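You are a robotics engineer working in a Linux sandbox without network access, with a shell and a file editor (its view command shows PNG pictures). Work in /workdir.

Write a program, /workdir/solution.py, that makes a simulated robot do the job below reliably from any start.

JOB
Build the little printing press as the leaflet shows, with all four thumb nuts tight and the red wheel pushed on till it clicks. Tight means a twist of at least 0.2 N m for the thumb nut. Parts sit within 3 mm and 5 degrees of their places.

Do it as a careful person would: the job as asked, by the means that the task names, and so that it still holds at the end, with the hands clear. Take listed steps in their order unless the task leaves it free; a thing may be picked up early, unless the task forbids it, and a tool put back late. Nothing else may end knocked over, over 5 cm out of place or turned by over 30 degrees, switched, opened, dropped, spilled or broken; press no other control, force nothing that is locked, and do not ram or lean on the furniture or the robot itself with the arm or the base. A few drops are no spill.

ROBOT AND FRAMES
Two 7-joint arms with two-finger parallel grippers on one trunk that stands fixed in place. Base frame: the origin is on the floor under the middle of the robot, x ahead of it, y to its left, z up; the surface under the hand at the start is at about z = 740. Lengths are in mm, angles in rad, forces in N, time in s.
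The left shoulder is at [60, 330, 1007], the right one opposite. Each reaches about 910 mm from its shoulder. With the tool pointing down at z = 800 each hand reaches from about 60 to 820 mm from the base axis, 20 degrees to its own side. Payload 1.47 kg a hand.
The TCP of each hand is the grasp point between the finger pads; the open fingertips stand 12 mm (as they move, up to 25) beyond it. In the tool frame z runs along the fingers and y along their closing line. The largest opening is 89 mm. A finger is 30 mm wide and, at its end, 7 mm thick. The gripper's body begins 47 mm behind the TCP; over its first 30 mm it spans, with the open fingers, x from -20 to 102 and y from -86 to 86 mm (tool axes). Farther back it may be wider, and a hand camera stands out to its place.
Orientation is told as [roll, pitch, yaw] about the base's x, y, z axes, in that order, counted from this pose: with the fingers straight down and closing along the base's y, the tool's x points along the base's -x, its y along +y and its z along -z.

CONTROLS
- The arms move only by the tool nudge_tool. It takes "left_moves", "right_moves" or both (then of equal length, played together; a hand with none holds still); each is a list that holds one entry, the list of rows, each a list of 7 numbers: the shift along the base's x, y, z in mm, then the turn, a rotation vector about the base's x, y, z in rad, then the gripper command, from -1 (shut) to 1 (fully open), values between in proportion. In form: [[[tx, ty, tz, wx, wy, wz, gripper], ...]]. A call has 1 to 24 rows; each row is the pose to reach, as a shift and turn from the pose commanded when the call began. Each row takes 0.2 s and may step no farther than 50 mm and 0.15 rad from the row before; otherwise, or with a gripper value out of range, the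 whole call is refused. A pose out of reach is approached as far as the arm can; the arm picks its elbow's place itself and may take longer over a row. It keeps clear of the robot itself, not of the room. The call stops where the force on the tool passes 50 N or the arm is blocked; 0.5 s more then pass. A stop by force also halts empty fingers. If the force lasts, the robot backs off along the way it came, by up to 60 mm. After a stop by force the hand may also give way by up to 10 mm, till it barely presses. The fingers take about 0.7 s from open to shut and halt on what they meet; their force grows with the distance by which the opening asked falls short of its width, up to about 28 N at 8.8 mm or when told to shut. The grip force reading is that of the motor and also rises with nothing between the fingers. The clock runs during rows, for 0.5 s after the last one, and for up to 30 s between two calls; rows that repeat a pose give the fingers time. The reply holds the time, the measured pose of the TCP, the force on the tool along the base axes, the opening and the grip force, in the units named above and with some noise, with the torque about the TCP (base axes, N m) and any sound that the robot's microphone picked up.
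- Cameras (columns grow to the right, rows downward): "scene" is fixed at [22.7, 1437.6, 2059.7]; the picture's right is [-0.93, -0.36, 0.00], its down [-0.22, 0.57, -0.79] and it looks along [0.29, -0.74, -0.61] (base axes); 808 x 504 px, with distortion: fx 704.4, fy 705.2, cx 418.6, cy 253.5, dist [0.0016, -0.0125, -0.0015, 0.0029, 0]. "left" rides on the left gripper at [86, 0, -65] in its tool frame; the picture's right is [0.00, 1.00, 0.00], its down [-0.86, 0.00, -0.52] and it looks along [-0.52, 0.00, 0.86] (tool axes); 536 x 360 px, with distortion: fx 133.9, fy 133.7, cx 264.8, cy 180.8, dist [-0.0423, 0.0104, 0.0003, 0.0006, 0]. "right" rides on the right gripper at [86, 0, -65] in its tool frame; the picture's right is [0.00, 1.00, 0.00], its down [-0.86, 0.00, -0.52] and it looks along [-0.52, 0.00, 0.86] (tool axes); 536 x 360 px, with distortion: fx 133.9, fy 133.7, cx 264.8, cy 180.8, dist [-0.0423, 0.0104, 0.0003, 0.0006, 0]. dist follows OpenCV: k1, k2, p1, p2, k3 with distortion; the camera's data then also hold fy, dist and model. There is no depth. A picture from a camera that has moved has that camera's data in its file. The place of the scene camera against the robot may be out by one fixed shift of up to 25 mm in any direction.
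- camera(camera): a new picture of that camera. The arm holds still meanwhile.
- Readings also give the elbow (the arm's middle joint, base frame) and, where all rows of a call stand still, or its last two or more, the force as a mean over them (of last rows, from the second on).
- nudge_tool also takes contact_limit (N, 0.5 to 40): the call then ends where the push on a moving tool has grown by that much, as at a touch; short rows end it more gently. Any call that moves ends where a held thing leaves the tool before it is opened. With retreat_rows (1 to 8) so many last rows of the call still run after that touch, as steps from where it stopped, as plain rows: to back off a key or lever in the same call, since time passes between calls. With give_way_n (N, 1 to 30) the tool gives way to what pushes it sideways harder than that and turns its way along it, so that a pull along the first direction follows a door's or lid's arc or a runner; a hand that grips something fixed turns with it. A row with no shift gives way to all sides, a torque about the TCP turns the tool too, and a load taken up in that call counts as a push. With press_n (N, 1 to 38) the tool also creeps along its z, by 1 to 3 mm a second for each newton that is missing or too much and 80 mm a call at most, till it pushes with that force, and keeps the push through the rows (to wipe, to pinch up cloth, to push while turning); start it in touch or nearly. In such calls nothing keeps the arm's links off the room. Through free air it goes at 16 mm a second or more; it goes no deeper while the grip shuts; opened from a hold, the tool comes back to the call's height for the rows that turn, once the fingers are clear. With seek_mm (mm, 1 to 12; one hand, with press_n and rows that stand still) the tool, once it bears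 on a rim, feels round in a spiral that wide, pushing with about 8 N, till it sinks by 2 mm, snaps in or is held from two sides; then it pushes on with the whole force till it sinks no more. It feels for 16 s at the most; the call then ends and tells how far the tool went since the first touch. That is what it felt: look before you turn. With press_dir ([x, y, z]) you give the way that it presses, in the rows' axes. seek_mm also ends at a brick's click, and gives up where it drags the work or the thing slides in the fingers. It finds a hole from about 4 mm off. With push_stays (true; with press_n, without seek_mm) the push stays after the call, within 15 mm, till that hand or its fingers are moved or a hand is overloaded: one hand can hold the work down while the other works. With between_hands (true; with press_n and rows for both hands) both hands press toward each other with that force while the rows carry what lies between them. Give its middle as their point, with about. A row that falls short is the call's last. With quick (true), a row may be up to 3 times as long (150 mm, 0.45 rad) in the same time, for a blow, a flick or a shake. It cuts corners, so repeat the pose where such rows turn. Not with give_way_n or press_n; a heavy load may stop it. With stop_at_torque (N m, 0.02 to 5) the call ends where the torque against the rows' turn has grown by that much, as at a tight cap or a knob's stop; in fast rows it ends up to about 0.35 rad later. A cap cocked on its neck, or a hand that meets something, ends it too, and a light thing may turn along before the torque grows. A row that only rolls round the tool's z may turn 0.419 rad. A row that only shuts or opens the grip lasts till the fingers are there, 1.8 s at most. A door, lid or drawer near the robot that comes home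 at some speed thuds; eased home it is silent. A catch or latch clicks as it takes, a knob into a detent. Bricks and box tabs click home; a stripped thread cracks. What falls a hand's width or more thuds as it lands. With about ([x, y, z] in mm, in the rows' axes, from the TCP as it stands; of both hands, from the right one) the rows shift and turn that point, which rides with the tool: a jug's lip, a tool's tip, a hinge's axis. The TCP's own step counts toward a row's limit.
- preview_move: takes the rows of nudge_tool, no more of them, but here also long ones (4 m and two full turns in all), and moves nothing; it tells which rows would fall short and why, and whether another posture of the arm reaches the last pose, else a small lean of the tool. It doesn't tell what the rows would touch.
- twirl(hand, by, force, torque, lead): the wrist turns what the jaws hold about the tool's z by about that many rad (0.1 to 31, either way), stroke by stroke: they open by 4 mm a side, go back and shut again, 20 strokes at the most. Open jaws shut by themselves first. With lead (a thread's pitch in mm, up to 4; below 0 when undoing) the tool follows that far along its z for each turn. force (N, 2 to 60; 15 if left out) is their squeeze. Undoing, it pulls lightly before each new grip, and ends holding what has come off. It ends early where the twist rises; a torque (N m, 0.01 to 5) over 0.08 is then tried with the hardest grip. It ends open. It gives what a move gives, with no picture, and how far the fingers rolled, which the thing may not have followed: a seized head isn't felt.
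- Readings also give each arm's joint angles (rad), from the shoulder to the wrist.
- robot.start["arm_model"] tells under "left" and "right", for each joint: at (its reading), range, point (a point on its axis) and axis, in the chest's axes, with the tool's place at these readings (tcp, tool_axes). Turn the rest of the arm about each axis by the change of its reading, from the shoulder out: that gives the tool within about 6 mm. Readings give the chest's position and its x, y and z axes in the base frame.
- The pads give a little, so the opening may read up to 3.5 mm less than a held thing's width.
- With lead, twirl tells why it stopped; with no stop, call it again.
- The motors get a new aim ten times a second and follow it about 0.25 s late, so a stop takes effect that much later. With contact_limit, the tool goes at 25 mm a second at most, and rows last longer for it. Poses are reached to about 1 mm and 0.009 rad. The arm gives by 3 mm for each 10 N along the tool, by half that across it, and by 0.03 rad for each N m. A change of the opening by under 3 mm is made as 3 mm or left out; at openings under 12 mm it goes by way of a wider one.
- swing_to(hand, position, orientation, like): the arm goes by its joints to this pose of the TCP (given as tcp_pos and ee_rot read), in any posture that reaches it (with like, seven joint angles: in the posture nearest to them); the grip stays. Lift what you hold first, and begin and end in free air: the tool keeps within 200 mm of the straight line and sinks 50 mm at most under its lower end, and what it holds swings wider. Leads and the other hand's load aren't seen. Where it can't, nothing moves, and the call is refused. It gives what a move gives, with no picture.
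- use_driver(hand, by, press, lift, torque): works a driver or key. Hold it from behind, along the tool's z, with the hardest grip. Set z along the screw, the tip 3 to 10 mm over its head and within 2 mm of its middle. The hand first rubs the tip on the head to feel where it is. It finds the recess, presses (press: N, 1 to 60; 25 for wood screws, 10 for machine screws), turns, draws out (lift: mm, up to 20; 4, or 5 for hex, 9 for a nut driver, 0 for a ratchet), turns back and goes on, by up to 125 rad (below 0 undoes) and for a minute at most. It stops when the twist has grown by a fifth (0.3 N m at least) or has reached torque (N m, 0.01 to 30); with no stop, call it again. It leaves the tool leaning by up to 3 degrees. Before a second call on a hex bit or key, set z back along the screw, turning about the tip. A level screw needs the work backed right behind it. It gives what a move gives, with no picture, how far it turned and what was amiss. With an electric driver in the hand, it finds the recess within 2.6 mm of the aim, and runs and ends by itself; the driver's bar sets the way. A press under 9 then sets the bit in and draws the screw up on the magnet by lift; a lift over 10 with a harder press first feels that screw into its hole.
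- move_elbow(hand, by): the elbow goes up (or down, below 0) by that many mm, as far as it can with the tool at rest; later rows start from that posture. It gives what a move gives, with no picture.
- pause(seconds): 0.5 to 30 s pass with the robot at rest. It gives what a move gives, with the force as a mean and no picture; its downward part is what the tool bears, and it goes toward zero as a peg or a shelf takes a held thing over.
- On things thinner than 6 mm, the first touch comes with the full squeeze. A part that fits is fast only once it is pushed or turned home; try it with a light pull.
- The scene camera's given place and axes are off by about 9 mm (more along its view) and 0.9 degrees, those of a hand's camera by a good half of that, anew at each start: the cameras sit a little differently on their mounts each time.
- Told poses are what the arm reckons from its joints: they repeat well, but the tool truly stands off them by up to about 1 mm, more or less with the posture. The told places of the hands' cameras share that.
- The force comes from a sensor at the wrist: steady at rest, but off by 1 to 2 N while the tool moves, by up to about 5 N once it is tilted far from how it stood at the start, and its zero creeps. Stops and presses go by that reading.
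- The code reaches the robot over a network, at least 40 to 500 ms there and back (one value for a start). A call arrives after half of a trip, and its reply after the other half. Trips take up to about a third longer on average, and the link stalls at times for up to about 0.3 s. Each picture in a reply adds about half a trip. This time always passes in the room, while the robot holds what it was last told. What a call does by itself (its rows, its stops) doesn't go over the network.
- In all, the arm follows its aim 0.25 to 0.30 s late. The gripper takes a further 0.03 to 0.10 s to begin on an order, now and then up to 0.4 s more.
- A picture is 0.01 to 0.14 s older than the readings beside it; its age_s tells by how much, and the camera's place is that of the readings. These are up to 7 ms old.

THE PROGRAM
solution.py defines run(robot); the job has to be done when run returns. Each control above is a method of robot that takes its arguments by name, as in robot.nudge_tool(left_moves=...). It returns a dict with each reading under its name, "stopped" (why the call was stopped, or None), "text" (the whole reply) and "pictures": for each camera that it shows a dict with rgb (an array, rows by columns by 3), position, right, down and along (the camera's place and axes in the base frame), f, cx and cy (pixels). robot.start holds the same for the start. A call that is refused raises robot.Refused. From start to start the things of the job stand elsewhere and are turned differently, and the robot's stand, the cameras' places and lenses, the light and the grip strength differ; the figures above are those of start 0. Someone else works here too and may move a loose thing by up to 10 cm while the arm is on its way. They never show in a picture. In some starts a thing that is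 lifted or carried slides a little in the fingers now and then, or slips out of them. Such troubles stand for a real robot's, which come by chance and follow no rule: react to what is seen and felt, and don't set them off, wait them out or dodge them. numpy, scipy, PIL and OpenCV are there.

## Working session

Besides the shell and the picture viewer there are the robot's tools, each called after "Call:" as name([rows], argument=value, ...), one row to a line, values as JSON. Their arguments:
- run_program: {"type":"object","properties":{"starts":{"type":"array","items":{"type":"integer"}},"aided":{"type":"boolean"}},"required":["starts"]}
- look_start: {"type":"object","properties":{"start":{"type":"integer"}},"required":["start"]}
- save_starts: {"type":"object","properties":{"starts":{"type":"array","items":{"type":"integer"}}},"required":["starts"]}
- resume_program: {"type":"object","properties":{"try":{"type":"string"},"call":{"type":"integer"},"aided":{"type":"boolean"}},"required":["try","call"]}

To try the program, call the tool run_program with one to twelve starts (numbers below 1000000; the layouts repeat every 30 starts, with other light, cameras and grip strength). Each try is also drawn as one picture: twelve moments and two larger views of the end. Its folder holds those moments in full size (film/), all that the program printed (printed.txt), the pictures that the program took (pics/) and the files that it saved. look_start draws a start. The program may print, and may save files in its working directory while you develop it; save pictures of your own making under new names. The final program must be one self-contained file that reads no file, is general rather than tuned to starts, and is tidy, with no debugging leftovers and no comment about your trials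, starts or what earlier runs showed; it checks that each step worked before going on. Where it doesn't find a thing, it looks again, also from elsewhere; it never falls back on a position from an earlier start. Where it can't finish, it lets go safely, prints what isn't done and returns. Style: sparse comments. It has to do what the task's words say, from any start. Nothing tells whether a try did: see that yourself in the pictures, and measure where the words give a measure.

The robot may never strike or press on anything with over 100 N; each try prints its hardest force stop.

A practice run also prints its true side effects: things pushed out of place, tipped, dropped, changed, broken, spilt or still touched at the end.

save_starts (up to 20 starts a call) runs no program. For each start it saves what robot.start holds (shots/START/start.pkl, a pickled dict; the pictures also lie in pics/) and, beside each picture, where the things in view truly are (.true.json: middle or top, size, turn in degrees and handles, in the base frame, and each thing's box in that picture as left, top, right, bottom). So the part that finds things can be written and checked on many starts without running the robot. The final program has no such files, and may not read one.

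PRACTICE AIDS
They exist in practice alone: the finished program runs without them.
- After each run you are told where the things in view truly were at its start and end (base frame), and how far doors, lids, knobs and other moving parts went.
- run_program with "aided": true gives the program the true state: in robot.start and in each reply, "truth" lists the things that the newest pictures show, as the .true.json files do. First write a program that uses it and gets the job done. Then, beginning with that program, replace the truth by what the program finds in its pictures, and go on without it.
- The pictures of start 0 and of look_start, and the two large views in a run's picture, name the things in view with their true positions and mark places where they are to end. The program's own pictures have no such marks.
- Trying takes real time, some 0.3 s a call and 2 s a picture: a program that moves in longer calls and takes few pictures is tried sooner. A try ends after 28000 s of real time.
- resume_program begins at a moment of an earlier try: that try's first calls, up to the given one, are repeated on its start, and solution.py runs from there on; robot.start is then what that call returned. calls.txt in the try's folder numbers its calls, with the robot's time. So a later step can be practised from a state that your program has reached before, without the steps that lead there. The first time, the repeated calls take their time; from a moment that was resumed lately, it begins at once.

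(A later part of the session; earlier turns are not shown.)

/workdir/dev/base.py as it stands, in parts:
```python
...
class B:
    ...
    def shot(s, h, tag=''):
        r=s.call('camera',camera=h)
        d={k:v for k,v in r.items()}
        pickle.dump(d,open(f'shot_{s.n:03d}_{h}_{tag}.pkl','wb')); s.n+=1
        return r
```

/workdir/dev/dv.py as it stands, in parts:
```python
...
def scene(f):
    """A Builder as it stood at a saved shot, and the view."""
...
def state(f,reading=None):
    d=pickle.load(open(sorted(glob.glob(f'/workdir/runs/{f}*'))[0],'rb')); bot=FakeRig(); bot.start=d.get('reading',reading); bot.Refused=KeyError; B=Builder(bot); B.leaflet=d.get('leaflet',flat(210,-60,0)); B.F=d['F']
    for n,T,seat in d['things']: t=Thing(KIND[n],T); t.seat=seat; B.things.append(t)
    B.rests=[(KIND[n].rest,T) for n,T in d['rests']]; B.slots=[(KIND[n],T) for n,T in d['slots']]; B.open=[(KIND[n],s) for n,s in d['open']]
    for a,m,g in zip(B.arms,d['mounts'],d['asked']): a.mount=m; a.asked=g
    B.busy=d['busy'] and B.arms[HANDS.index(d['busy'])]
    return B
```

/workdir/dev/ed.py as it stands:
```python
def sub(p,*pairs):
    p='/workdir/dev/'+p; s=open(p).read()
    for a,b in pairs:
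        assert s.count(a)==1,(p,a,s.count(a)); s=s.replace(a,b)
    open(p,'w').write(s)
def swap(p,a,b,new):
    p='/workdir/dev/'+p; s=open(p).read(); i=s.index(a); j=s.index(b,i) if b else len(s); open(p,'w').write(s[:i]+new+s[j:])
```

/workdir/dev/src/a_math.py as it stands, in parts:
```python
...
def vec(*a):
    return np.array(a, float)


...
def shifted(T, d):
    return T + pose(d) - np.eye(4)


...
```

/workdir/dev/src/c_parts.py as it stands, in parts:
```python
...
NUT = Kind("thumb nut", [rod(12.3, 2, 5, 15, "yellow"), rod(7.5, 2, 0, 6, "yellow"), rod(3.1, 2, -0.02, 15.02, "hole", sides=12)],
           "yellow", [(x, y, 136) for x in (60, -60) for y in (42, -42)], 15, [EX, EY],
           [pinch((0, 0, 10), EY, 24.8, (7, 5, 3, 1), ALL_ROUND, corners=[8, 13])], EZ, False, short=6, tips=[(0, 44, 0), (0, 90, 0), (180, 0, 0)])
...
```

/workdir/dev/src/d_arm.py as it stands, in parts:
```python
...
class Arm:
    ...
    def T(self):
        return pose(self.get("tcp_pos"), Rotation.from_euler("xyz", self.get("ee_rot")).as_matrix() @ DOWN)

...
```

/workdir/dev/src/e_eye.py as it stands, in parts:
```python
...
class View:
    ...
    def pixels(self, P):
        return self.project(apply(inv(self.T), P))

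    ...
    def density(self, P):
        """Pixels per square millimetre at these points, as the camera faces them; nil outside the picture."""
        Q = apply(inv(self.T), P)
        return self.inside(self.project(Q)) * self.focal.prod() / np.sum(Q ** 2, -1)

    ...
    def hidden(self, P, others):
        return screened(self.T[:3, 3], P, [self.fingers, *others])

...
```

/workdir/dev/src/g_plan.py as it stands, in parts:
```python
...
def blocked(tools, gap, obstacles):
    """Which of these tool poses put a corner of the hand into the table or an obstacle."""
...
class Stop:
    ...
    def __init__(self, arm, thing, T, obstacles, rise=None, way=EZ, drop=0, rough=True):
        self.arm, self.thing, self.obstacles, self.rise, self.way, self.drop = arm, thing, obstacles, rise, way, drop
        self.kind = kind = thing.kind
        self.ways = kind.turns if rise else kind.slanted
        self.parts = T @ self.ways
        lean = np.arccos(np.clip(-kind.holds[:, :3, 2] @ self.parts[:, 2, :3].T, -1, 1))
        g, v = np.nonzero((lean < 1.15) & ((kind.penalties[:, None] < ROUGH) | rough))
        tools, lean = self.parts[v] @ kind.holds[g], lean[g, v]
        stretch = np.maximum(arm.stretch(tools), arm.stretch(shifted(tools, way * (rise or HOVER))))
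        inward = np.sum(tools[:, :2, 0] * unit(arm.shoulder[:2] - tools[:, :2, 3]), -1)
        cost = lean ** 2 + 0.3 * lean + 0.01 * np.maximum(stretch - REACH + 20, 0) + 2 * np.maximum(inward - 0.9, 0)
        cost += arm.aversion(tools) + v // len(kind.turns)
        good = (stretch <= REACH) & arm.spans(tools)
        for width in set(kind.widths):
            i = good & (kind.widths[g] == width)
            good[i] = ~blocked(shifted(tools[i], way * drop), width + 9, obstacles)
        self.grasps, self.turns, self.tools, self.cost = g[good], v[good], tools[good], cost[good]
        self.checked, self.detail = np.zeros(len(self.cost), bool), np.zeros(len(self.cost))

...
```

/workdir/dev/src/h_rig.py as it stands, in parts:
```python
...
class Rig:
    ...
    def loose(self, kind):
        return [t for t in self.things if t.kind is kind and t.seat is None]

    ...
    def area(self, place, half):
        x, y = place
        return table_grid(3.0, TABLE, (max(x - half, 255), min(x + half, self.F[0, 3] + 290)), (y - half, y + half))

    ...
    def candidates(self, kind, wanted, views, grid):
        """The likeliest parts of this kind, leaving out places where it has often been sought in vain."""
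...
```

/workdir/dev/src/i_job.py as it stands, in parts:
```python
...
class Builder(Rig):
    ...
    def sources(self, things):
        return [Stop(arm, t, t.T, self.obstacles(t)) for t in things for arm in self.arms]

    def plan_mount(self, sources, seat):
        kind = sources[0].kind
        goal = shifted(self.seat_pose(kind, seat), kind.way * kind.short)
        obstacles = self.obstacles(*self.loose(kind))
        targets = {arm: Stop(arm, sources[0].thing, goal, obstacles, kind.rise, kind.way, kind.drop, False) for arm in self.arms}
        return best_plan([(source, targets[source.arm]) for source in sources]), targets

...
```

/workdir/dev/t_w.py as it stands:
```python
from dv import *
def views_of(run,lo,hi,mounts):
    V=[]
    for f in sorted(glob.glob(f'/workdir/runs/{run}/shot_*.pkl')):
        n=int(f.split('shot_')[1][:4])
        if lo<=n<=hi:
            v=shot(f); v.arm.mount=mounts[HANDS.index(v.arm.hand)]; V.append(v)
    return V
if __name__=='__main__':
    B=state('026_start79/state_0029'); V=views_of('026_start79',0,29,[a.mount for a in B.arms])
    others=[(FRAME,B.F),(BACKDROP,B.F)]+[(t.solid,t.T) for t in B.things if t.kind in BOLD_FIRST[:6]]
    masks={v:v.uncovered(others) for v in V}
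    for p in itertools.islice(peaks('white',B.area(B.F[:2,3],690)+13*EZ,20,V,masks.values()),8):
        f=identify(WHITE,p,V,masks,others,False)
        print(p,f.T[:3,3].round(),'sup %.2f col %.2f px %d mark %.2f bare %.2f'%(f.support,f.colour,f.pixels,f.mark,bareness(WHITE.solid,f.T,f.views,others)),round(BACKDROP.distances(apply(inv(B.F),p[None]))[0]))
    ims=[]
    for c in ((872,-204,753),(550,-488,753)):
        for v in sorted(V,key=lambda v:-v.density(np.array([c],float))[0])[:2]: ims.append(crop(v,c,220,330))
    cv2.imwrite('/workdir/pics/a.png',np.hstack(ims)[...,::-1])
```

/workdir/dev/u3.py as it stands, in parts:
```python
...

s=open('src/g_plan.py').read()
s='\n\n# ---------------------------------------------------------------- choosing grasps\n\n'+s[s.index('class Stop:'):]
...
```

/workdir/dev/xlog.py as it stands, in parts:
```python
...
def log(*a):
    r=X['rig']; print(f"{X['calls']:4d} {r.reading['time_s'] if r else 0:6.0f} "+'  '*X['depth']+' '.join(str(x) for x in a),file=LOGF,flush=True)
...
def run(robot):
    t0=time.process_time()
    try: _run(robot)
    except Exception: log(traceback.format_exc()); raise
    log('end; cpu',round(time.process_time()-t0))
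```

Call:
run_program(starts=[1084,1093,1095,1096,1098,1099,1100,1101,1103,1104,1106,1107])

```text
start 1084: the program ran to its end; ended at 1655 s after 600 calls; force stops 0; side effects: none; picture: runs/037_start1084/film.png
truly, at the start (base frame, mm): bronze bearing middle [414.0, -6.0, 750.0], turned -87.0 degrees; black bridge middle [432.0, -318.0, 753.0], turned 94.0 degrees; bronze bearing middle [460.0, -34.0, 750.0], turned -63.0 degrees; white bearing middle [539.0, -257.0, 753.0], turned -122.0 degrees; black bridge middle [591.0, -201.0, 753.0], turned -92.0 degrees; drive roller middle [646.0, 185.0, 766.0], turned -75.0 degrees; dark top roller middle [640.0, 262.0, 768.0], turned -75.0 degrees; orange guide roller middle [622.0, 326.0, 757.0], turned -75.0 degrees; orange guide roller middle [609.0, 374.0, 757.0], turned -75.0 degrees; brown press bed middle [728.0, -261.0, 767.0], turned -89.0 degrees; thumb nut middle [783.0, 424.0, 747.0], turned 155.0 degrees; thumb nut middle [519.0, 55.0, 747.0], turned -87.0 degrees; thumb nut middle [502.0, 248.0, 747.0], turned 60.0 degrees; thumb nut middle [446.0, 199.0, 747.0], turned 48.0 degrees; red hand wheel middle [794.0, 80.0, 798.0], turned -93.0 degrees; roller rest middle [636.0, 276.0, 748.0], turned -75.0 degrees
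truly, at the end (base frame, mm): black bridge middle [590.0, 1.0, 881.0], turned 90.0 degrees; bronze bearing middle [590.0, 0.0, 801.0], turned 90.0 degrees; white bearing middle [590.0, 0.0, 853.0], turned -90.0 degrees; black bridge middle [709.0, -1.0, 881.0], turned 90.0 degrees; drive roller middle [637.0, 0.0, 804.0], turned -90.0 degrees; dark top roller middle [651.0, 1.0, 848.0], turned 90.0 degrees; orange guide roller middle [650.0, -80.0, 813.0], turned -90.0 degrees; orange guide roller middle [650.0, 80.0, 813.0], turned -90.0 degrees; brown press bed middle [651.0, 1.0, 833.0], turned -90.0 degrees; thumb nut middle [590.0, -42.0, 883.0], turned 65.0 degrees; thumb nut middle [590.0, 42.0, 883.0], turned 19.0 degrees; thumb nut middle [710.0, -42.0, 883.0], turned 81.0 degrees; thumb nut middle [710.0, 42.0, 883.0], turned 93.0 degrees; red hand wheel middle [561.0, 0.0, 804.0], turned -90.0 degrees; roller rest middle [636.0, 276.0, 748.0], turned -75.0 degrees

start 1093: the program ran to its end; ended at 1605 s after 568 calls; force stops 0; side effects: none; picture: runs/037_start1093/film.png
truly, at the start (base frame, mm): bronze bearing middle [551.0, -233.0, 750.0], turned 56.0 degrees; white bearing middle [433.0, -68.0, 753.0], turned 99.0 degrees; black bridge middle [505.0, -34.0, 753.0], turned 72.0 degrees; bronze bearing middle [681.0, -370.0, 750.0], turned -64.0 degrees; white bearing middle [530.0, -147.0, 753.0], turned -149.0 degrees; black bridge middle [462.0, -353.0, 753.0], turned 165.0 degrees; drive roller middle [656.0, 220.0, 766.0], turned -76.0 degrees; dark top roller middle [651.0, 296.0, 768.0], turned -76.0 degrees; orange guide roller middle [635.0, 361.0, 757.0], turned -76.0 degrees; orange guide roller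 middle [622.0, 410.0, 757.0], turned -76.0 degrees; brown press bed middle [718.0, -211.0, 764.0], turned 174.0 degrees; thumb nut middle [399.0, 261.0, 747.0], turned 175.0 degrees; thumb nut middle [441.0, 39.0, 747.0], turned 145.0 degrees; thumb nut middle [415.0, 322.0, 747.0], turned 109.0 degrees; thumb nut middle [510.0, 147.0, 747.0], turned 46.0 degrees; red hand wheel middle [826.0, 228.0, 798.0], turned -72.0 degrees
truly, at the end (base frame, mm): white bearing middle [590.0, 0.0, 853.0], turned 90.0 degrees; black bridge middle [590.0, 1.0, 881.0], turned 90.0 degrees; bronze bearing middle [590.0, 0.0, 801.0], turned -90.0 degrees; white bearing middle [710.0, 0.0, 853.0], turned -90.0 degrees; black bridge middle [710.0, -1.0, 881.0], turned 90.0 degrees; drive roller middle [637.0, 0.0, 804.0], turned -90.0 degrees; dark top roller middle [650.0, 0.0, 848.0], turned -90.0 degrees; orange guide roller middle [650.0, -80.0, 813.0], turned -90.0 degrees; orange guide roller middle [650.0, 80.0, 813.0], turned -90.0 degrees; brown press bed middle [649.0, 0.0, 833.0], turned -90.0 degrees; thumb nut middle [710.0, 42.0, 883.0], turned -117.0 degrees; thumb nut middle [590.0, -42.0, 883.0], turned -39.0 degrees; thumb nut middle [710.0, -42.0, 883.0], turned 73.0 degrees; thumb nut middle [590.0, 42.0, 883.0], turned -122.0 degrees; red hand wheel middle [561.0, 0.0, 804.0], turned -90.0 degrees; roller rest middle [647.0, 311.0, 748.0], turned -76.0 degrees

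start 1095: the program ran to its end; ended at 1964 s after 736 calls; force stops 0; side effects: none; picture: runs/037_start1095/film.png
truly, at the start (base frame, mm): bronze bearing middle [537.0, -96.0, 750.0], turned 177.0 degrees; white bearing middle [468.0, -474.0, 753.0], turned 84.0 degrees; black bridge middle [538.0, -273.0, 753.0], turned 135.0 degrees; bronze bearing middle [423.0, -89.0, 750.0], turned -12.0 degrees; white bearing middle [661.0, -498.0, 753.0], turned -62.0 degrees; black bridge middle [385.0, -462.0, 753.0], turned 58.0 degrees; drive roller middle [660.0, 147.0, 766.0], turned -60.0 degrees; dark top roller middle [635.0, 219.0, 768.0], turned -60.0 degrees; orange guide roller middle [601.0, 277.0, 757.0], turned -60.0 degrees; orange guide roller middle [575.0, 320.0, 757.0], turned -60.0 degrees; brown press bed middle [753.0, -415.0, 767.0], turned -91.0 degrees; thumb nut middle [482.0, -54.0, 747.0], turned 82.0 degrees; thumb nut middle [482.0, -140.0, 747.0], turned -24.0 degrees; thumb nut middle [426.0, -24.0, 747.0], turned 28.0 degrees; thumb nut middle [890.0, 143.0, 747.0], turned 154.0 degrees; red hand wheel middle [814.0, 100.0, 798.0], turned -76.0 degrees
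truly, at the end (base frame, mm): bronze bearing middle [590.0, -100.0, 801.0], turned 90.0 degrees; white bearing middle [710.0, -100.0, 853.0], turned -90.0 degrees; black bridge middle [591.0, -100.0, 881.0], turned 90.0 degrees; white bearing middle [590.0, -100.0, 853.0], turned -90.0 degrees; black bridge middle [710.0, -100.0, 881.0], turned 90.0 degrees; drive roller middle [637.0, -100.0, 804.0], turned -90.0 degrees; dark top roller middle [651.0, -100.0, 848.0], turned -90.0 degrees; orange guide roller middle [650.0, -180.0, 813.0], turned -90.0 degrees; orange guide roller middle [650.0, -20.0, 813.0], turned -90.0 degrees; brown press bed middle [650.0, -100.0, 833.0], turned -90.0 degrees; thumb nut middle [710.0, -142.0, 883.0], turned -164.0 degrees; thumb nut middle [710.0, -58.0, 883.0], turned 60.0 degrees; thumb nut middle [590.0, -58.0, 883.0], turned -161.0 degrees; thumb nut middle [590.0, -142.0, 883.0], turned 137.0 degrees; red hand wheel middle [561.0, -100.0, 804.0], turned -90.0 degrees

start 1096: the program ran to its end; ended at 1668 s after 652 calls; force stops 0; side effects: press nut is still touched; picture: runs/037_start1096/film.png
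truly, at the start (base frame, mm): bronze bearing middle [623.0, -98.0, 750.0], turned 58.0 degrees; white bearing middle [483.0, -164.0, 753.0], turned -9.0 degrees; black bridge middle [480.0, -31.0, 753.0], turned -164.0 degrees; bronze bearing middle [489.0, -224.0, 750.0], turned 157.0 degrees; white bearing middle [595.0, -191.0, 753.0], turned -112.0 degrees; black bridge middle [560.0, -378.0, 753.0], turned 68.0 degrees; drive roller middle [654.0, 287.0, 766.0], turned -73.0 degrees; dark top roller middle [646.0, 363.0, 768.0], turned -73.0 degrees; orange guide roller middle [626.0, 427.0, 757.0], turned -73.0 degrees; orange guide roller middle [612.0, 475.0, 757.0], turned -73.0 degrees; brown press bed middle [736.0, -225.0, 763.0], turned -77.0 degrees; thumb nut middle [508.0, 106.0, 747.0], turned -112.0 degrees; thumb nut middle [760.0, 504.0, 747.0], turned 115.0 degrees; thumb nut middle [511.0, 413.0, 747.0], turned 61.0 degrees; red hand wheel middle [794.0, 252.0, 798.0], turned -110.0 degrees; roller rest middle [641.0, 377.0, 748.0], turned -73.0 degrees
truly, at the end (base frame, mm): bronze bearing middle [590.0, 100.0, 801.0], turned 90.0 degrees; white bearing middle [710.0, 100.0, 853.0], turned -90.0 degrees; black bridge middle [710.0, 101.0, 881.0], turned 90.0 degrees; white bearing middle [590.0, 100.0, 853.0], turned -90.0 degrees; black bridge middle [591.0, 101.0, 881.0], turned 90.0 degrees; drive roller middle [636.0, 100.0, 804.0], turned -90.0 degrees; dark top roller middle [650.0, 100.0, 848.0], turned -90.0 degrees; orange guide roller middle [651.0, 20.0, 813.0], turned 90.0 degrees; orange guide roller middle [651.0, 180.0, 813.0], turned -90.0 degrees; brown press bed middle [649.0, 101.0, 833.0], turned 90.0 degrees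; thumb nut middle [590.0, 142.0, 883.0], turned -26.0 degrees; thumb nut middle [128.0, 40.0, 747.0], turned -23.0 degrees; thumb nut middle [710.0, 58.0, 883.0], turned 72.0 degrees; thumb nut middle [710.0, 142.0, 883.0], turned -95.0 degrees; red hand wheel middle [794.0, 252.0, 798.0], turned -110.0 degrees; roller rest middle [641.0, 377.0, 748.0], turned -73.0 degrees
Not finished: no thumb nut was found.
Not done: thumb nut 4, wheel 1

start 1098: the program ran to its end; ended at 1932 s after 709 calls; force stops 0; side effects: none; picture: runs/037_start1098/film.png
truly, at the start (base frame, mm): bronze bearing middle [606.0, -217.0, 750.0], turned -6.0 degrees; white bearing middle [454.0, -167.0, 753.0], turned 45.0 degrees; black bridge middle [793.0, -91.0, 753.0], turned -34.0 degrees; bronze bearing middle [506.0, -374.0, 750.0], turned 140.0 degrees; white bearing middle [485.0, -243.0, 753.0], turned 58.0 degrees; black bridge middle [471.0, -82.0, 753.0], turned 123.0 degrees; drive roller middle [662.0, 198.0, 766.0], turned -91.0 degrees; dark top roller middle [677.0, 273.0, 768.0], turned -91.0 degrees; orange guide roller middle [679.0, 340.0, 757.0], turned -91.0 degrees; orange guide roller middle [680.0, 390.0, 757.0], turned -91.0 degrees; brown press bed middle [750.0, -342.0, 767.0], turned 73.0 degrees; thumb nut middle [769.0, -3.0, 747.0], turned 40.0 degrees; thumb nut middle [464.0, 96.0, 747.0], turned -120.0 degrees; thumb nut middle [504.0, 417.0, 747.0], turned -116.0 degrees; red hand wheel middle [804.0, 208.0, 798.0], turned -90.0 degrees; roller rest middle [678.0, 288.0, 748.0], turned -91.0 degrees
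truly, at the end (base frame, mm): white bearing middle [710.0, 0.0, 853.0], turned 90.0 degrees; black bridge middle [589.0, 1.0, 881.0], turned -90.0 degrees; bronze bearing middle [590.0, 0.0, 801.0], turned 90.0 degrees; white bearing middle [590.0, 0.0, 853.0], turned 90.0 degrees; black bridge middle [711.0, -1.0, 881.0], turned -90.0 degrees; drive roller middle [637.0, 0.0, 804.0], turned -90.0 degrees; dark top roller middle [651.0, 1.0, 848.0], turned 90.0 degrees; orange guide roller middle [650.0, -80.0, 813.0], turned -90.0 degrees; orange guide roller middle [650.0, 80.0, 813.0], turned -90.0 degrees; brown press bed middle [651.0, 0.0, 833.0], turned 90.0 degrees; thumb nut middle [590.0, 42.0, 883.0], turned -160.0 degrees; thumb nut middle [590.0, -42.0, 883.0], turned 70.0 degrees; thumb nut middle [710.0, -42.0, 883.0], turned 6.0 degrees; thumb nut middle [710.0, 42.0, 883.0], turned 104.0 degrees; red hand wheel middle [561.0, 0.0, 804.0], turned -90.0 degrees

start 1099: the program ran to its end; ended at 1849 s after 667 calls; force stops 0; side effects: none; picture: runs/037_start1099/film.png
truly, at the start (base frame, mm): bronze bearing middle [533.0, -229.0, 750.0], turned 31.0 degrees; white bearing middle [583.0, -160.0, 753.0], turned 17.0 degrees; black bridge middle [530.0, -64.0, 753.0], turned 81.0 degrees; bronze bearing middle [632.0, -233.0, 750.0], turned 59.0 degrees; white bearing middle [550.0, -488.0, 753.0], turned -8.0 degrees; black bridge middle [510.0, -378.0, 753.0], turned 56.0 degrees; drive roller middle [629.0, 169.0, 766.0], turned -94.0 degrees; dark top roller middle [649.0, 243.0, 768.0], turned -94.0 degrees; orange guide roller middle [654.0, 309.0, 757.0], turned -94.0 degrees; orange guide roller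 middle [658.0, 359.0, 757.0], turned -94.0 degrees; brown press bed middle [785.0, -346.0, 767.0], turned -88.0 degrees; thumb nut middle [495.0, 262.0, 747.0], turned 34.0 degrees; thumb nut middle [565.0, 42.0, 747.0], turned -21.0 degrees; thumb nut middle [777.0, 316.0, 747.0], turned 127.0 degrees; thumb nut middle [544.0, 289.0, 747.0], turned -20.0 degrees; red hand wheel middle [812.0, 54.0, 798.0], turned -87.0 degrees
truly, at the end (base frame, mm): bronze bearing middle [640.0, -50.0, 801.0], turned 90.0 degrees; white bearing middle [640.0, -50.0, 853.0], turned -90.0 degrees; black bridge middle [761.0, -49.0, 881.0], turned -90.0 degrees; black bridge middle [640.0, -49.0, 881.0], turned 90.0 degrees; drive roller middle [687.0, -50.0, 804.0], turned -90.0 degrees; dark top roller middle [700.0, -50.0, 848.0], turned 90.0 degrees; orange guide roller middle [701.0, -130.0, 813.0], turned 90.0 degrees; orange guide roller middle [700.0, 30.0, 813.0], turned -90.0 degrees; brown press bed middle [700.0, -50.0, 833.0], turned -90.0 degrees; thumb nut middle [760.0, -92.0, 883.0], turned -6.0 degrees; thumb nut middle [640.0, -8.0, 883.0], turned 144.0 degrees; thumb nut middle [640.0, -92.0, 883.0], turned -15.0 degrees; thumb nut middle [760.0, -8.0, 883.0], turned 2.0 degrees; red hand wheel middle [611.0, -50.0, 804.0], turned -90.0 degrees

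start 1100: the program ran to its end; ended at 1618 s after 577 calls; force stops 0; side effects: none; picture: runs/037_start1100/film.png
truly, at the start (base frame, mm): bronze bearing middle [531.0, -24.0, 750.0], turned 171.0 degrees; white bearing middle [594.0, -368.0, 753.0], turned -91.0 degrees; black bridge middle [687.0, -560.0, 753.0], turned 103.0 degrees; bronze bearing middle [467.0, -221.0, 750.0], turned -16.0 degrees; white bearing middle [516.0, -169.0, 753.0], turned 87.0 degrees; black bridge middle [364.0, -340.0, 753.0], turned 117.0 degrees; drive roller middle [681.0, 105.0, 766.0], turned -92.0 degrees; dark top roller middle [697.0, 180.0, 768.0], turned -92.0 degrees; orange guide roller middle [699.0, 247.0, 757.0], turned -92.0 degrees; orange guide roller middle [701.0, 297.0, 757.0], turned -92.0 degrees; brown press bed middle [735.0, -350.0, 767.0], turned -84.0 degrees; thumb nut middle [431.0, -6.0, 747.0], turned -131.0 degrees; thumb nut middle [539.0, 107.0, 747.0], turned -92.0 degrees; thumb nut middle [526.0, -67.0, 747.0], turned -7.0 degrees; thumb nut middle [480.0, -10.0, 747.0], turned -174.0 degrees; red hand wheel middle [817.0, 52.0, 798.0], turned -102.0 degrees
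truly, at the end (base frame, mm): bronze bearing middle [590.0, -100.0, 801.0], turned -90.0 degrees; white bearing middle [710.0, -100.0, 853.0], turned -90.0 degrees; black bridge middle [709.0, -99.0, 881.0], turned 90.0 degrees; white bearing middle [590.0, -100.0, 853.0], turned 90.0 degrees; black bridge middle [591.0, -100.0, 881.0], turned -90.0 degrees; drive roller middle [637.0, -100.0, 804.0], turned -90.0 degrees; dark top roller middle [651.0, -100.0, 848.0], turned 90.0 degrees; orange guide roller middle [651.0, -20.0, 813.0], turned 90.0 degrees; orange guide roller middle [650.0, -180.0, 813.0], turned 90.0 degrees; brown press bed middle [650.0, -99.0, 833.0], turned -90.0 degrees; thumb nut middle [710.0, -142.0, 883.0], turned -11.0 degrees; thumb nut middle [590.0, -58.0, 883.0], turned 85.0 degrees; thumb nut middle [590.0, -142.0, 883.0], turned 67.0 degrees; thumb nut middle [710.0, -58.0, 883.0], turned 9.0 degrees; red hand wheel middle [561.0, -100.0, 804.0], turned -90.0 degrees

start 1101: the program ran to its end; ended at 1602 s after 539 calls; force stops 0; side effects: none; picture: runs/037_start1101/film.png
truly, at the start (base frame, mm): bronze bearing middle [800.0, -343.0, 750.0], turned 173.0 degrees; white bearing middle [393.0, -150.0, 753.0], turned 91.0 degrees; black bridge middle [503.0, -56.0, 753.0], turned -110.0 degrees; bronze bearing middle [509.0, -267.0, 750.0], turned 160.0 degrees; white bearing middle [515.0, -348.0, 753.0], turned 165.0 degrees; black bridge middle [572.0, -566.0, 753.0], turned 28.0 degrees; drive roller middle [670.0, 85.0, 766.0], turned -92.0 degrees; dark top roller middle [687.0, 160.0, 768.0], turned -92.0 degrees; orange guide roller middle [689.0, 227.0, 757.0], turned -92.0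 degrees; orange guide roller middle [691.0, 277.0, 757.0], turned -92.0 degrees; brown press bed middle [679.0, -359.0, 767.0], turned -80.0 degrees; thumb nut middle [478.0, 205.0, 747.0], turned -120.0 degrees; thumb nut middle [510.0, -151.0, 747.0], turned 57.0 degrees; thumb nut middle [390.0, -78.0, 747.0], turned -152.0 degrees; thumb nut middle [507.0, 87.0, 747.0], turned -9.0 degrees; red hand wheel middle [816.0, 112.0, 798.0], turned -103.0 degrees
truly, at the end (base frame, mm): bronze bearing middle [590.0, -100.0, 801.0], turned -90.0 degrees; white bearing middle [590.0, -100.0, 853.0], turned 90.0 degrees; black bridge middle [590.0, -99.0, 881.0], turned -90.0 degrees; black bridge middle [709.0, -100.0, 881.0], turned 90.0 degrees; drive roller middle [637.0, -100.0, 804.0], turned -90.0 degrees; dark top roller middle [651.0, -99.0, 848.0], turned 90.0 degrees; orange guide roller middle [650.0, -20.0, 813.0], turned 90.0 degrees; orange guide roller middle [650.0, -180.0, 813.0], turned 90.0 degrees; brown press bed middle [651.0, -100.0, 833.0], turned -90.0 degrees; thumb nut middle [590.0, -58.0, 883.0], turned 66.0 degrees; thumb nut middle [710.0, -142.0, 883.0], turned 102.0 degrees; thumb nut middle [710.0, -58.0, 883.0], turned 27.0 degrees; thumb nut middle [590.0, -142.0, 883.0], turned 108.0 degrees; red hand wheel middle [561.0, -100.0, 804.0], turned -90.0 degrees

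start 1103: the program did not end by itself; ended at 857 s after 360 calls; force stops 0; side effects: none; picture: runs/037_start1103/film.png
truly, at the start (base frame, mm): bronze bearing middle [499.0, -341.0, 750.0], turned -32.0 degrees; white bearing middle [520.0, -206.0, 753.0], turned 120.0 degrees; black bridge middle [433.0, -80.0, 753.0], turned -161.0 degrees; bronze bearing middle [646.0, -508.0, 750.0], turned -102.0 degrees; white bearing middle [471.0, -233.0, 753.0], turned 94.0 degrees; black bridge middle [459.0, -503.0, 753.0], turned 22.0 degrees; drive roller middle [597.0, 196.0, 766.0], turned -113.0 degrees; dark top roller middle [639.0, 260.0, 768.0], turned -113.0 degrees; orange guide roller middle [666.0, 321.0, 757.0], turned -113.0 degrees; orange guide roller middle [685.0, 367.0, 757.0], turned -113.0 degrees; brown press bed middle [736.0, -316.0, 767.0], turned -75.0 degrees; thumb nut middle [788.0, 243.0, 747.0], turned -169.0 degrees; thumb nut middle [520.0, 287.0, 747.0], turned 47.0 degrees; thumb nut middle [383.0, 113.0, 747.0], turned -78.0 degrees; thumb nut middle [507.0, 21.0, 747.0], turned -23.0 degrees; red hand wheel middle [817.0, 77.0, 798.0], turned -105.0 degrees
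truly, at the end (base frame, mm): white bearing middle [710.0, -50.0, 853.0], turned 90.0 degrees; black bridge middle [589.0, -49.0, 881.0], turned -90.0 degrees; black bridge middle [710.0, -50.0, 881.0], turned -90.0 degrees; drive roller middle [636.0, -50.0, 804.0], turned -90.0 degrees; dark top roller middle [650.0, -50.0, 848.0], turned -90.0 degrees; orange guide roller middle [651.0, 30.0, 813.0], turned 90.0 degrees; brown press bed middle [650.0, -50.0, 833.0], turned -90.0 degrees; thumb nut middle [788.0, 243.0, 747.0], turned -169.0 degrees; thumb nut middle [520.0, 287.0, 747.0], turned 47.0 degrees; thumb nut middle [559.0, -112.0, 752.0], turned -9.0 degrees; thumb nut middle [710.0, -8.0, 883.0], turned 78.0 degrees; red hand wheel middle [817.0, 77.0, 798.0], turned -105.0 degrees; roller rest middle [645.0, 274.0, 748.0], turned -113.0 degrees; wheel rest middle [816.0, 78.0, 755.0], turned -105.0 degrees; leaflet middle [971.0, -65.0, 873.0], turned -92.0 degrees

start 1104: the program ran to its end; ended at 2134 s after 788 calls; force stops 1, the hardest at 50 N; side effects: none; picture: runs/037_start1104/film.png
truly, at the start (base frame, mm): bronze bearing middle [469.0, -369.0, 750.0], turned 168.0 degrees; white bearing middle [639.0, -523.0, 753.0], turned 46.0 degrees; black bridge middle [546.0, -258.0, 753.0], turned 116.0 degrees; bronze bearing middle [463.0, -80.0, 750.0], turned 86.0 degrees; white bearing middle [581.0, -374.0, 753.0], turned 8.0 degrees; black bridge middle [484.0, -461.0, 753.0], turned 145.0 degrees; drive roller middle [650.0, 77.0, 766.0], turned -74.0 degrees; dark top roller middle [643.0, 153.0, 768.0], turned -74.0 degrees; orange guide roller middle [625.0, 217.0, 757.0], turned -74.0 degrees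; orange guide roller middle [611.0, 265.0, 757.0], turned -74.0 degrees; brown press bed middle [794.0, -246.0, 761.0], turned -87.0 degrees; thumb nut middle [355.0, -12.0, 747.0], turned -135.0 degrees; thumb nut middle [533.0, -6.0, 747.0], turned 65.0 degrees; thumb nut middle [495.0, -136.0, 747.0], turned -32.0 degrees; thumb nut middle [368.0, 230.0, 747.0], turned 50.0 degrees; red hand wheel middle [787.0, 63.0, 798.0], turned -91.0 degrees
truly, at the end (base frame, mm): bronze bearing middle [590.0, -150.0, 801.0], turned -90.0 degrees; black bridge middle [590.0, -151.0, 881.0], turned 91.0 degrees; white bearing middle [590.0, -150.0, 853.0], turned 90.0 degrees; black bridge middle [710.0, -151.0, 881.0], turned -90.0 degrees; drive roller middle [637.0, -150.0, 804.0], turned -90.0 degrees; dark top roller middle [651.0, -150.0, 848.0], turned 90.0 degrees; orange guide roller middle [651.0, -70.0, 813.0], turned -90.0 degrees; orange guide roller middle [651.0, -230.0, 813.0], turned 90.0 degrees; brown press bed middle [651.0, -151.0, 833.0], turned -90.0 degrees; thumb nut middle [590.0, -192.0, 883.0], turned -27.0 degrees; thumb nut middle [710.0, -108.0, 883.0], turned 125.0 degrees; thumb nut middle [710.0, -192.0, 883.0], turned -30.0 degrees; thumb nut middle [590.0, -108.0, 883.0], turned 178.0 degrees; red hand wheel middle [561.0, -150.0, 804.0], turned -90.0 degrees

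start 1106: the program ran to its end; ended at 1732 s after 568 calls; force stops 0; side effects: none; picture: runs/037_start1106/film.png
truly, at the start (base frame, mm): bronze bearing middle [441.0, -367.0, 750.0], turned 156.0 degrees; white bearing middle [528.0, -127.0, 753.0], turned -142.0 degrees; black bridge middle [348.0, -357.0, 753.0], turned 37.0 degrees; white bearing middle [426.0, -270.0, 753.0], turned 69.0 degrees; black bridge middle [622.0, -642.0, 753.0], turned -72.0 degrees; drive roller middle [554.0, 66.0, 766.0], turned -108.0 degrees; dark top roller middle [591.0, 133.0, 768.0], turned -108.0 degrees; orange guide roller middle [611.0, 197.0, 757.0], turned -108.0 degrees; orange guide roller middle [627.0, 245.0, 757.0], turned -108.0 degrees; brown press bed middle [767.0, -406.0, 767.0], turned 114.0 degrees; thumb nut middle [558.0, -341.0, 747.0], turned 45.0 degrees; thumb nut middle [407.0, -167.0, 747.0], turned 108.0 degrees; thumb nut middle [538.0, -64.0, 747.0], turned 90.0 degrees; thumb nut middle [414.0, 189.0, 747.0], turned 74.0 degrees; red hand wheel middle [762.0, 43.0, 798.0], turned -111.0 degrees; roller rest middle [595.0, 148.0, 748.0], turned -108.0 degrees
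truly, at the end (base frame, mm): white bearing middle [590.0, -150.0, 853.0], turned 90.0 degrees; black bridge middle [590.0, -150.0, 881.0], turned -90.0 degrees; bronze bearing middle [590.0, -150.0, 801.0], turned 90.0 degrees; black bridge middle [710.0, -150.0, 881.0], turned -90.0 degrees; drive roller middle [637.0, -150.0, 804.0], turned -90.0 degrees; dark top roller middle [651.0, -150.0, 848.0], turned 90.0 degrees; orange guide roller middle [650.0, -230.0, 813.0], turned 90.0 degrees; orange guide roller middle [650.0, -70.0, 813.0], turned 90.0 degrees; brown press bed middle [650.0, -150.0, 833.0], turned -90.0 degrees; thumb nut middle [590.0, -108.0, 883.0], turned -162.0 degrees; thumb nut middle [590.0, -192.0, 883.0], turned -122.0 degrees; thumb nut middle [710.0, -108.0, 883.0], turned -177.0 degrees; thumb nut middle [710.0, -192.0, 883.0], turned -170.0 degrees; red hand wheel middle [561.0, -150.0, 804.0], turned -90.0 degrees

start 1107: the program ran to its end; ended at 1697 s after 590 calls; force stops 0; side effects: none; picture: runs/037_start1107/film.png
truly, at the start (base frame, mm): bronze bearing middle [535.0, -93.0, 750.0], turned 49.0 degrees; white bearing middle [460.0, -436.0, 753.0], turned 123.0 degrees; black bridge middle [459.0, -15.0, 753.0], turned -150.0 degrees; bronze bearing middle [622.0, -288.0, 750.0], turned 117.0 degrees; white bearing middle [725.0, -286.0, 753.0], turned 133.0 degrees; black bridge middle [444.0, -277.0, 753.0], turned 11.0 degrees; drive roller middle [616.0, 148.0, 766.0], turned -116.0 degrees; dark top roller middle [662.0, 210.0, 768.0], turned -116.0 degrees; orange guide roller middle [691.0, 270.0, 757.0], turned -116.0 degrees; orange guide roller middle [713.0, 315.0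, 757.0], turned -116.0 degrees; brown press bed middle [729.0, -450.0, 767.0], turned -46.0 degrees; thumb nut middle [469.0, -114.0, 747.0], turned -43.0 degrees; thumb nut middle [412.0, -133.0, 747.0], turned -112.0 degrees; thumb nut middle [554.0, 53.0, 747.0], turned 0.0 degrees; thumb nut middle [541.0, 257.0, 747.0], turned 105.0 degrees; red hand wheel middle [765.0, 11.0, 798.0], turned -79.0 degrees
truly, at the end (base frame, mm): white bearing middle [710.0, -100.0, 853.0], turned 90.0 degrees; black bridge middle [710.0, -100.0, 881.0], turned -90.0 degrees; bronze bearing middle [710.0, -100.0, 801.0], turned -90.0 degrees; white bearing middle [590.0, -100.0, 853.0], turned -90.0 degrees; black bridge middle [591.0, -99.0, 881.0], turned 90.0 degrees; drive roller middle [637.0, -99.0, 804.0], turned -90.0 degrees; dark top roller middle [651.0, -100.0, 848.0], turned -90.0 degrees; orange guide roller middle [651.0, -180.0, 813.0], turned 90.0 degrees; orange guide roller middle [650.0, -20.0, 813.0], turned 90.0 degrees; brown press bed middle [651.0, -99.0, 833.0], turned 90.0 degrees; thumb nut middle [710.0, -58.0, 883.0], turned 91.0 degrees; thumb nut middle [710.0, -142.0, 883.0], turned 1.0 degrees; thumb nut middle [590.0, -142.0, 883.0], turned 110.0 degrees; thumb nut middle [590.0, -58.0, 883.0], turned -77.0 degrees; red hand wheel middle [561.0, -99.0, 804.0], turned -90.0 degrees; bed rest middle [680.0, -404.0, 748.0], turned -63.0 degrees
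```

```bash
cd /workdir/runs; tail -12 037_start1103/log.txt | cut -c1-220; tail -5 037_start1103/printed.txt; tail -3 037_start1103/calls.txt; ls 037_start1103 | grep -v shot_; echo; grep -n -A14 "nut slipped" 037_start1096/log.txt | cut -c1-200 | head -50; grep -h "passed its" 037_start1104/log.txt | cut -c1-60,180-300
```

```text
 345    821 mount thumb nut 1
 345    821   take <right thumb nut@[382. 113. 747.] w24.8 gap49 d0 [  -1.    5. -167.]->[ 4. -3. 48.]>
 348    828     examine 0.44 [ 0.5 -0.4 -0.   0.   0.  -0. ] 
 349    833     creep [0.3 0.3 0.3] [0.  0.  0.1] 
 351    836     held gap 24.8 
 351    836   set_in <right thumb nut@[383. 113. 747.] w24.8 gap49 d0 [  -1.    5. -167.]->[ 4. -3. 48.]> 1
 352    842     .. nudge_tool stop= stopped in row 22 (right hand): the held thing left the tool; the commanded pose is now the measured one heard= thud  [('right', array([565.,  -2., 956.]), array([-1., -0.,  0.]))]
 352    842     !! Trouble the thumb nut slipped
 352    842 forget thumb nut@[565.  -1. 935.]
 352    842 search_near [565.  -1.]
 360    856   near [565.  -1.] ['thumb nut@[ 557. -117.  747.] lie0 '] missing []
 360    856 mount thumb nut 1
358 852.0 s camera
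359 856.3 s nudge_tool
360 856.4 s camera
calls.txt
film
film.png
log.txt
pics
printed.txt
solution.py
state_0029.pkl
state_0049.pkl
state_0068.pkl
state_0085.pkl
state_0101.pkl
state_0117.pkl
state_0159.pkl
state_0174.pkl
state_0210.pkl
state_0247.pkl
state_0264.pkl
state_0284.pkl
state_0345.pkl

34:  69    177     !! Trouble the thumb nut slipped
35-  69    177 forget thumb nut@[369.  40. 905.]
36-  69    177 search_near [369.  40.]
37-  72    184   swing left
38-  78    194   near [369.  40.] [] missing ['thumb nut']
39-  78    194 shift
40-  78    194 mount bronze bearing 0
41-  78    194   take <left bronze bearing@[ 488. -223.  750.] w18.7 gap43 d4 [ -2.  -5. 156.]->[-5.  0. 90.]>
42-  81    200     examine 0.32 [ 0.4  0.2 -0.1  0.  -0.   0.2] 
43-  82    206     creep [-0.8  0.  -0.1] [-0.1  0.2  0.1] 
44-  84    210     held gap 18.9 
45-  84    210   set_in <left bronze bearing@[ 488. -223.  750.] w18.7 gap43 d4 [ -2.  -5. 157.]->[-5.  0. 90.]> 0
46-  87    216     load 0.63 [ 0.   0.1 -0.2  0.  -0.1  0. ] 
47-  87    216     frame [-0.2 -0.1  0.1]
48-  91    227     creep [ 0.   0.9 -0.3] [ 0.9 -0.5  0. ] 
 438    997     .. nudge_tool stop= stopped in row 1 (right  the measured one heard= None  [('right', array([ 484., -460.,  770.]), array([-0.,  0.,  3.]))]
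```

```bash
cd /workdir/runs; ls 037_start1096/film | head -20; cd ../dev; export OMP_NUM_THREADS=1 OPENBLAS_NUM_THREADS=1; cat > t_10.py <<'E'
from t_w import *
import faulthandler,resource; faulthandler.dump_traceback_later(100,exit=True)
B=state('037_start1103/state_0345'); B2,a,v=scene('037_start1103/shot_0360'); B.reading.update(v.d); B.things=B2.things
V=views_of('037_start1103',353,360,[a.mount for a in B.arms])
t0=time.time()
for t in B.candidates(NUT,1,V,B.area(vec(565,-1),300)): B.things.append(t); print(t.middle,t.T[2,2])
print(time.time()-t0)
plan,targets=B.plan_mount(B.sources(B.loose(NUT)),1); print(plan and plan.thing.middle,time.time()-t0,resource.getrusage(0).ru_maxrss/1e3)
E
python t_10.py; free -m; dmesg 2>/dev/null | tail -3
```

```text
00_0s.png
01_49s.png
02_97s.png
03_163s.png
04_267s.png
05_379s.png
06_589s.png
07_774s.png
08_963s.png
09_1190s.png
10_1397s.png
11_1668s.png
[ 556.92 -116.76  747.48] 0.9999999921248931
0.8355727195739746
[519.37 286.82 747.51] 4.850714206695557 1416.664
               total        used        free      shared  buff/cache   available
Mem:            3984         453        2908          13         854        3531
Swap:              0           0           0
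```

View /workdir/runs/037_start1096/film.png

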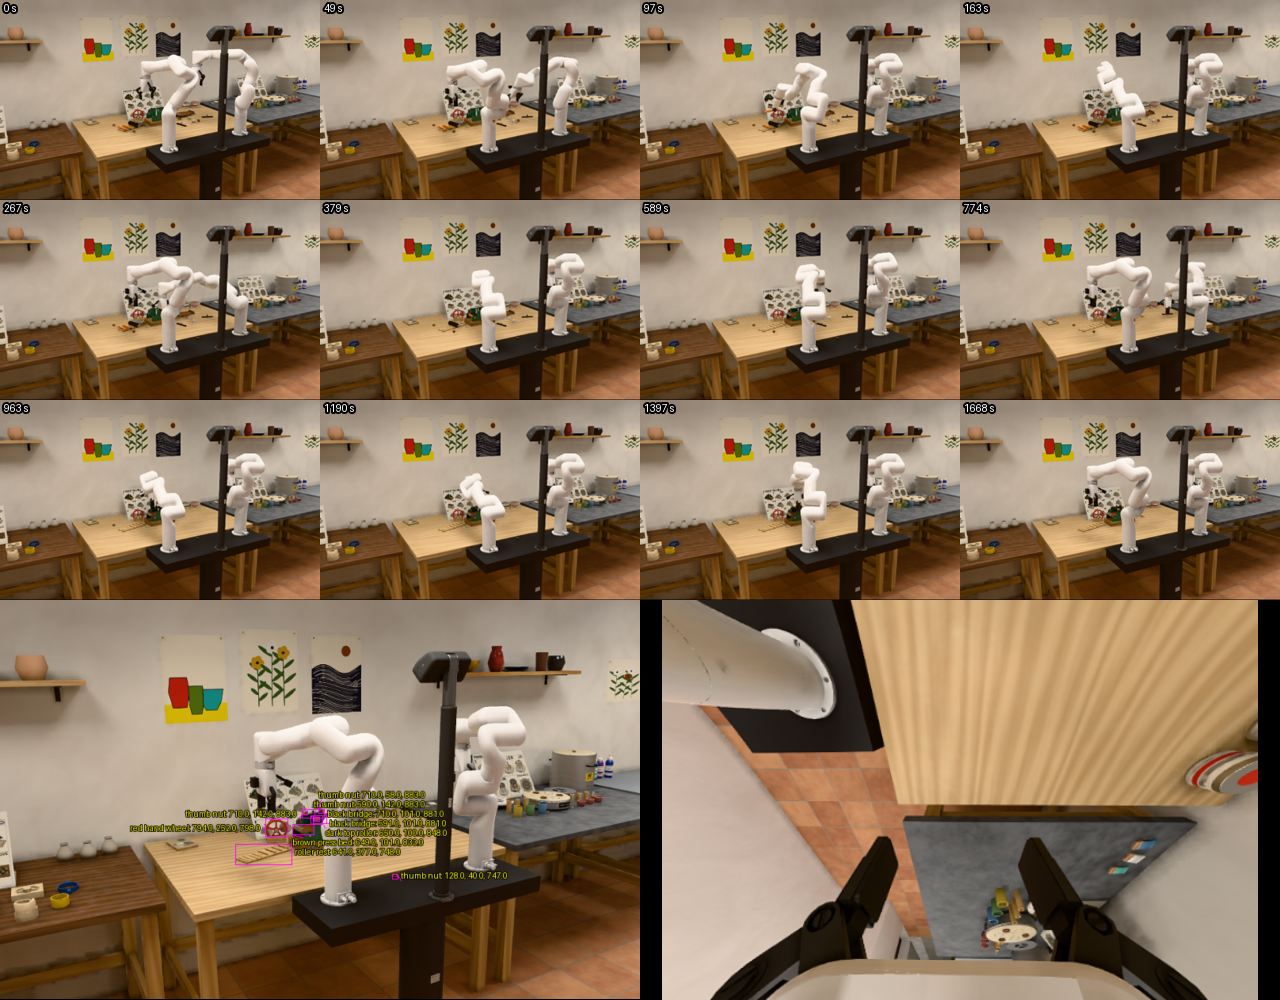

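```bash
cd /workdir/dev; export OMP_NUM_THREADS=1 OPENBLAS_NUM_THREADS=1; python - <<'E'
from ed import *
sub('src/g_plan.py',
('''            i = good & (kind.widths[g] == width)
            good[i] = ~blocked(shifted(tools[i], way * drop), width + 9, obstacles)
''','''            chosen = np.nonzero(good & (kind.widths[g] == width))[0]
            for i in np.array_split(chosen, len(chosen) // 300 + 1):
                good[i] = ~blocked(shifted(tools[i], way * drop), width + 9, obstacles)
'''))
sub('xlog.py',("log('end; cpu',round(time.process_time()-t0))","log('end; cpu',round(time.process_time()-t0),'MB',__import__('resource').getrusage(0).ru_maxrss//1000)"))
E
python t_10.py; cat > t_11.py <<'E'
from t_w import *
ims=[]; c=vec(128,40,747); fs=[]
for f in sorted(glob.glob('/workdir/runs/037_start1096/shot_*')):
    v=shot(f); d=v.density(c[None])[0]*(not v.hidden(c[None],[])[0])
    if d>0: fs.append((d,f))
print([(round(d,2),f.split('shot_')[1][:-4]) for d,f in fs])
for d,f in sorted(fs)[::-1][:3]:
    v=shot(f); im=gam((v.rgb*255).astype(np.uint8)).copy()
    for x in (0,100,200,300):
        for y in range(-600,601,100):
            uv=v.pixels(vec(x,y,740)); cv2.circle(im,tuple(int(u) for u in uv),2,(255,0,0) if x!=200 else (0,0,255),-1)
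    ims.append(im)
cv2.imwrite('/workdir/pics/a.png',np.hstack(ims)[...,::-1])
E
python t_11.py
```

```text
[ 556.92 -116.76  747.48] 0.9999999921248931
0.7138502597808838
[519.37 286.82 747.51] 3.5023717880249023 195.352
[(np.float64(0.06), '0019_right_survey'), (np.float64(0.14), '0074_left_search_near'), (np.float64(0.25), '0076_left_search_near'), (np.float64(0.11), '0078_left_search_near'), (np.float64(0.06), '0107_right_set_in'), (np.float64(0.04), '0262_left_'), (np.float64(0.06), '0295_right_set_in'), (np.float64(0.06), '0301_right_'), (np.float64(0.04), '0331_left_'), (np.float64(0.06), '0343_right_set_in'), (np.float64(0.06), '0349_right_'), (np.float64(0.04), '0361_left_set_in'), (np.float64(0.04), '0367_left_'), (np.float64(0.06), '0489_left_set_in'), (np.float64(0.05), '0495_left_'), (np.float64(0.06), '0558_right_search'), (np.float64(0.05), '0587_left_search'), (np.float64(0.07), '0614_right_search'), (np.float64(0.07), '0641_left_search')]
```

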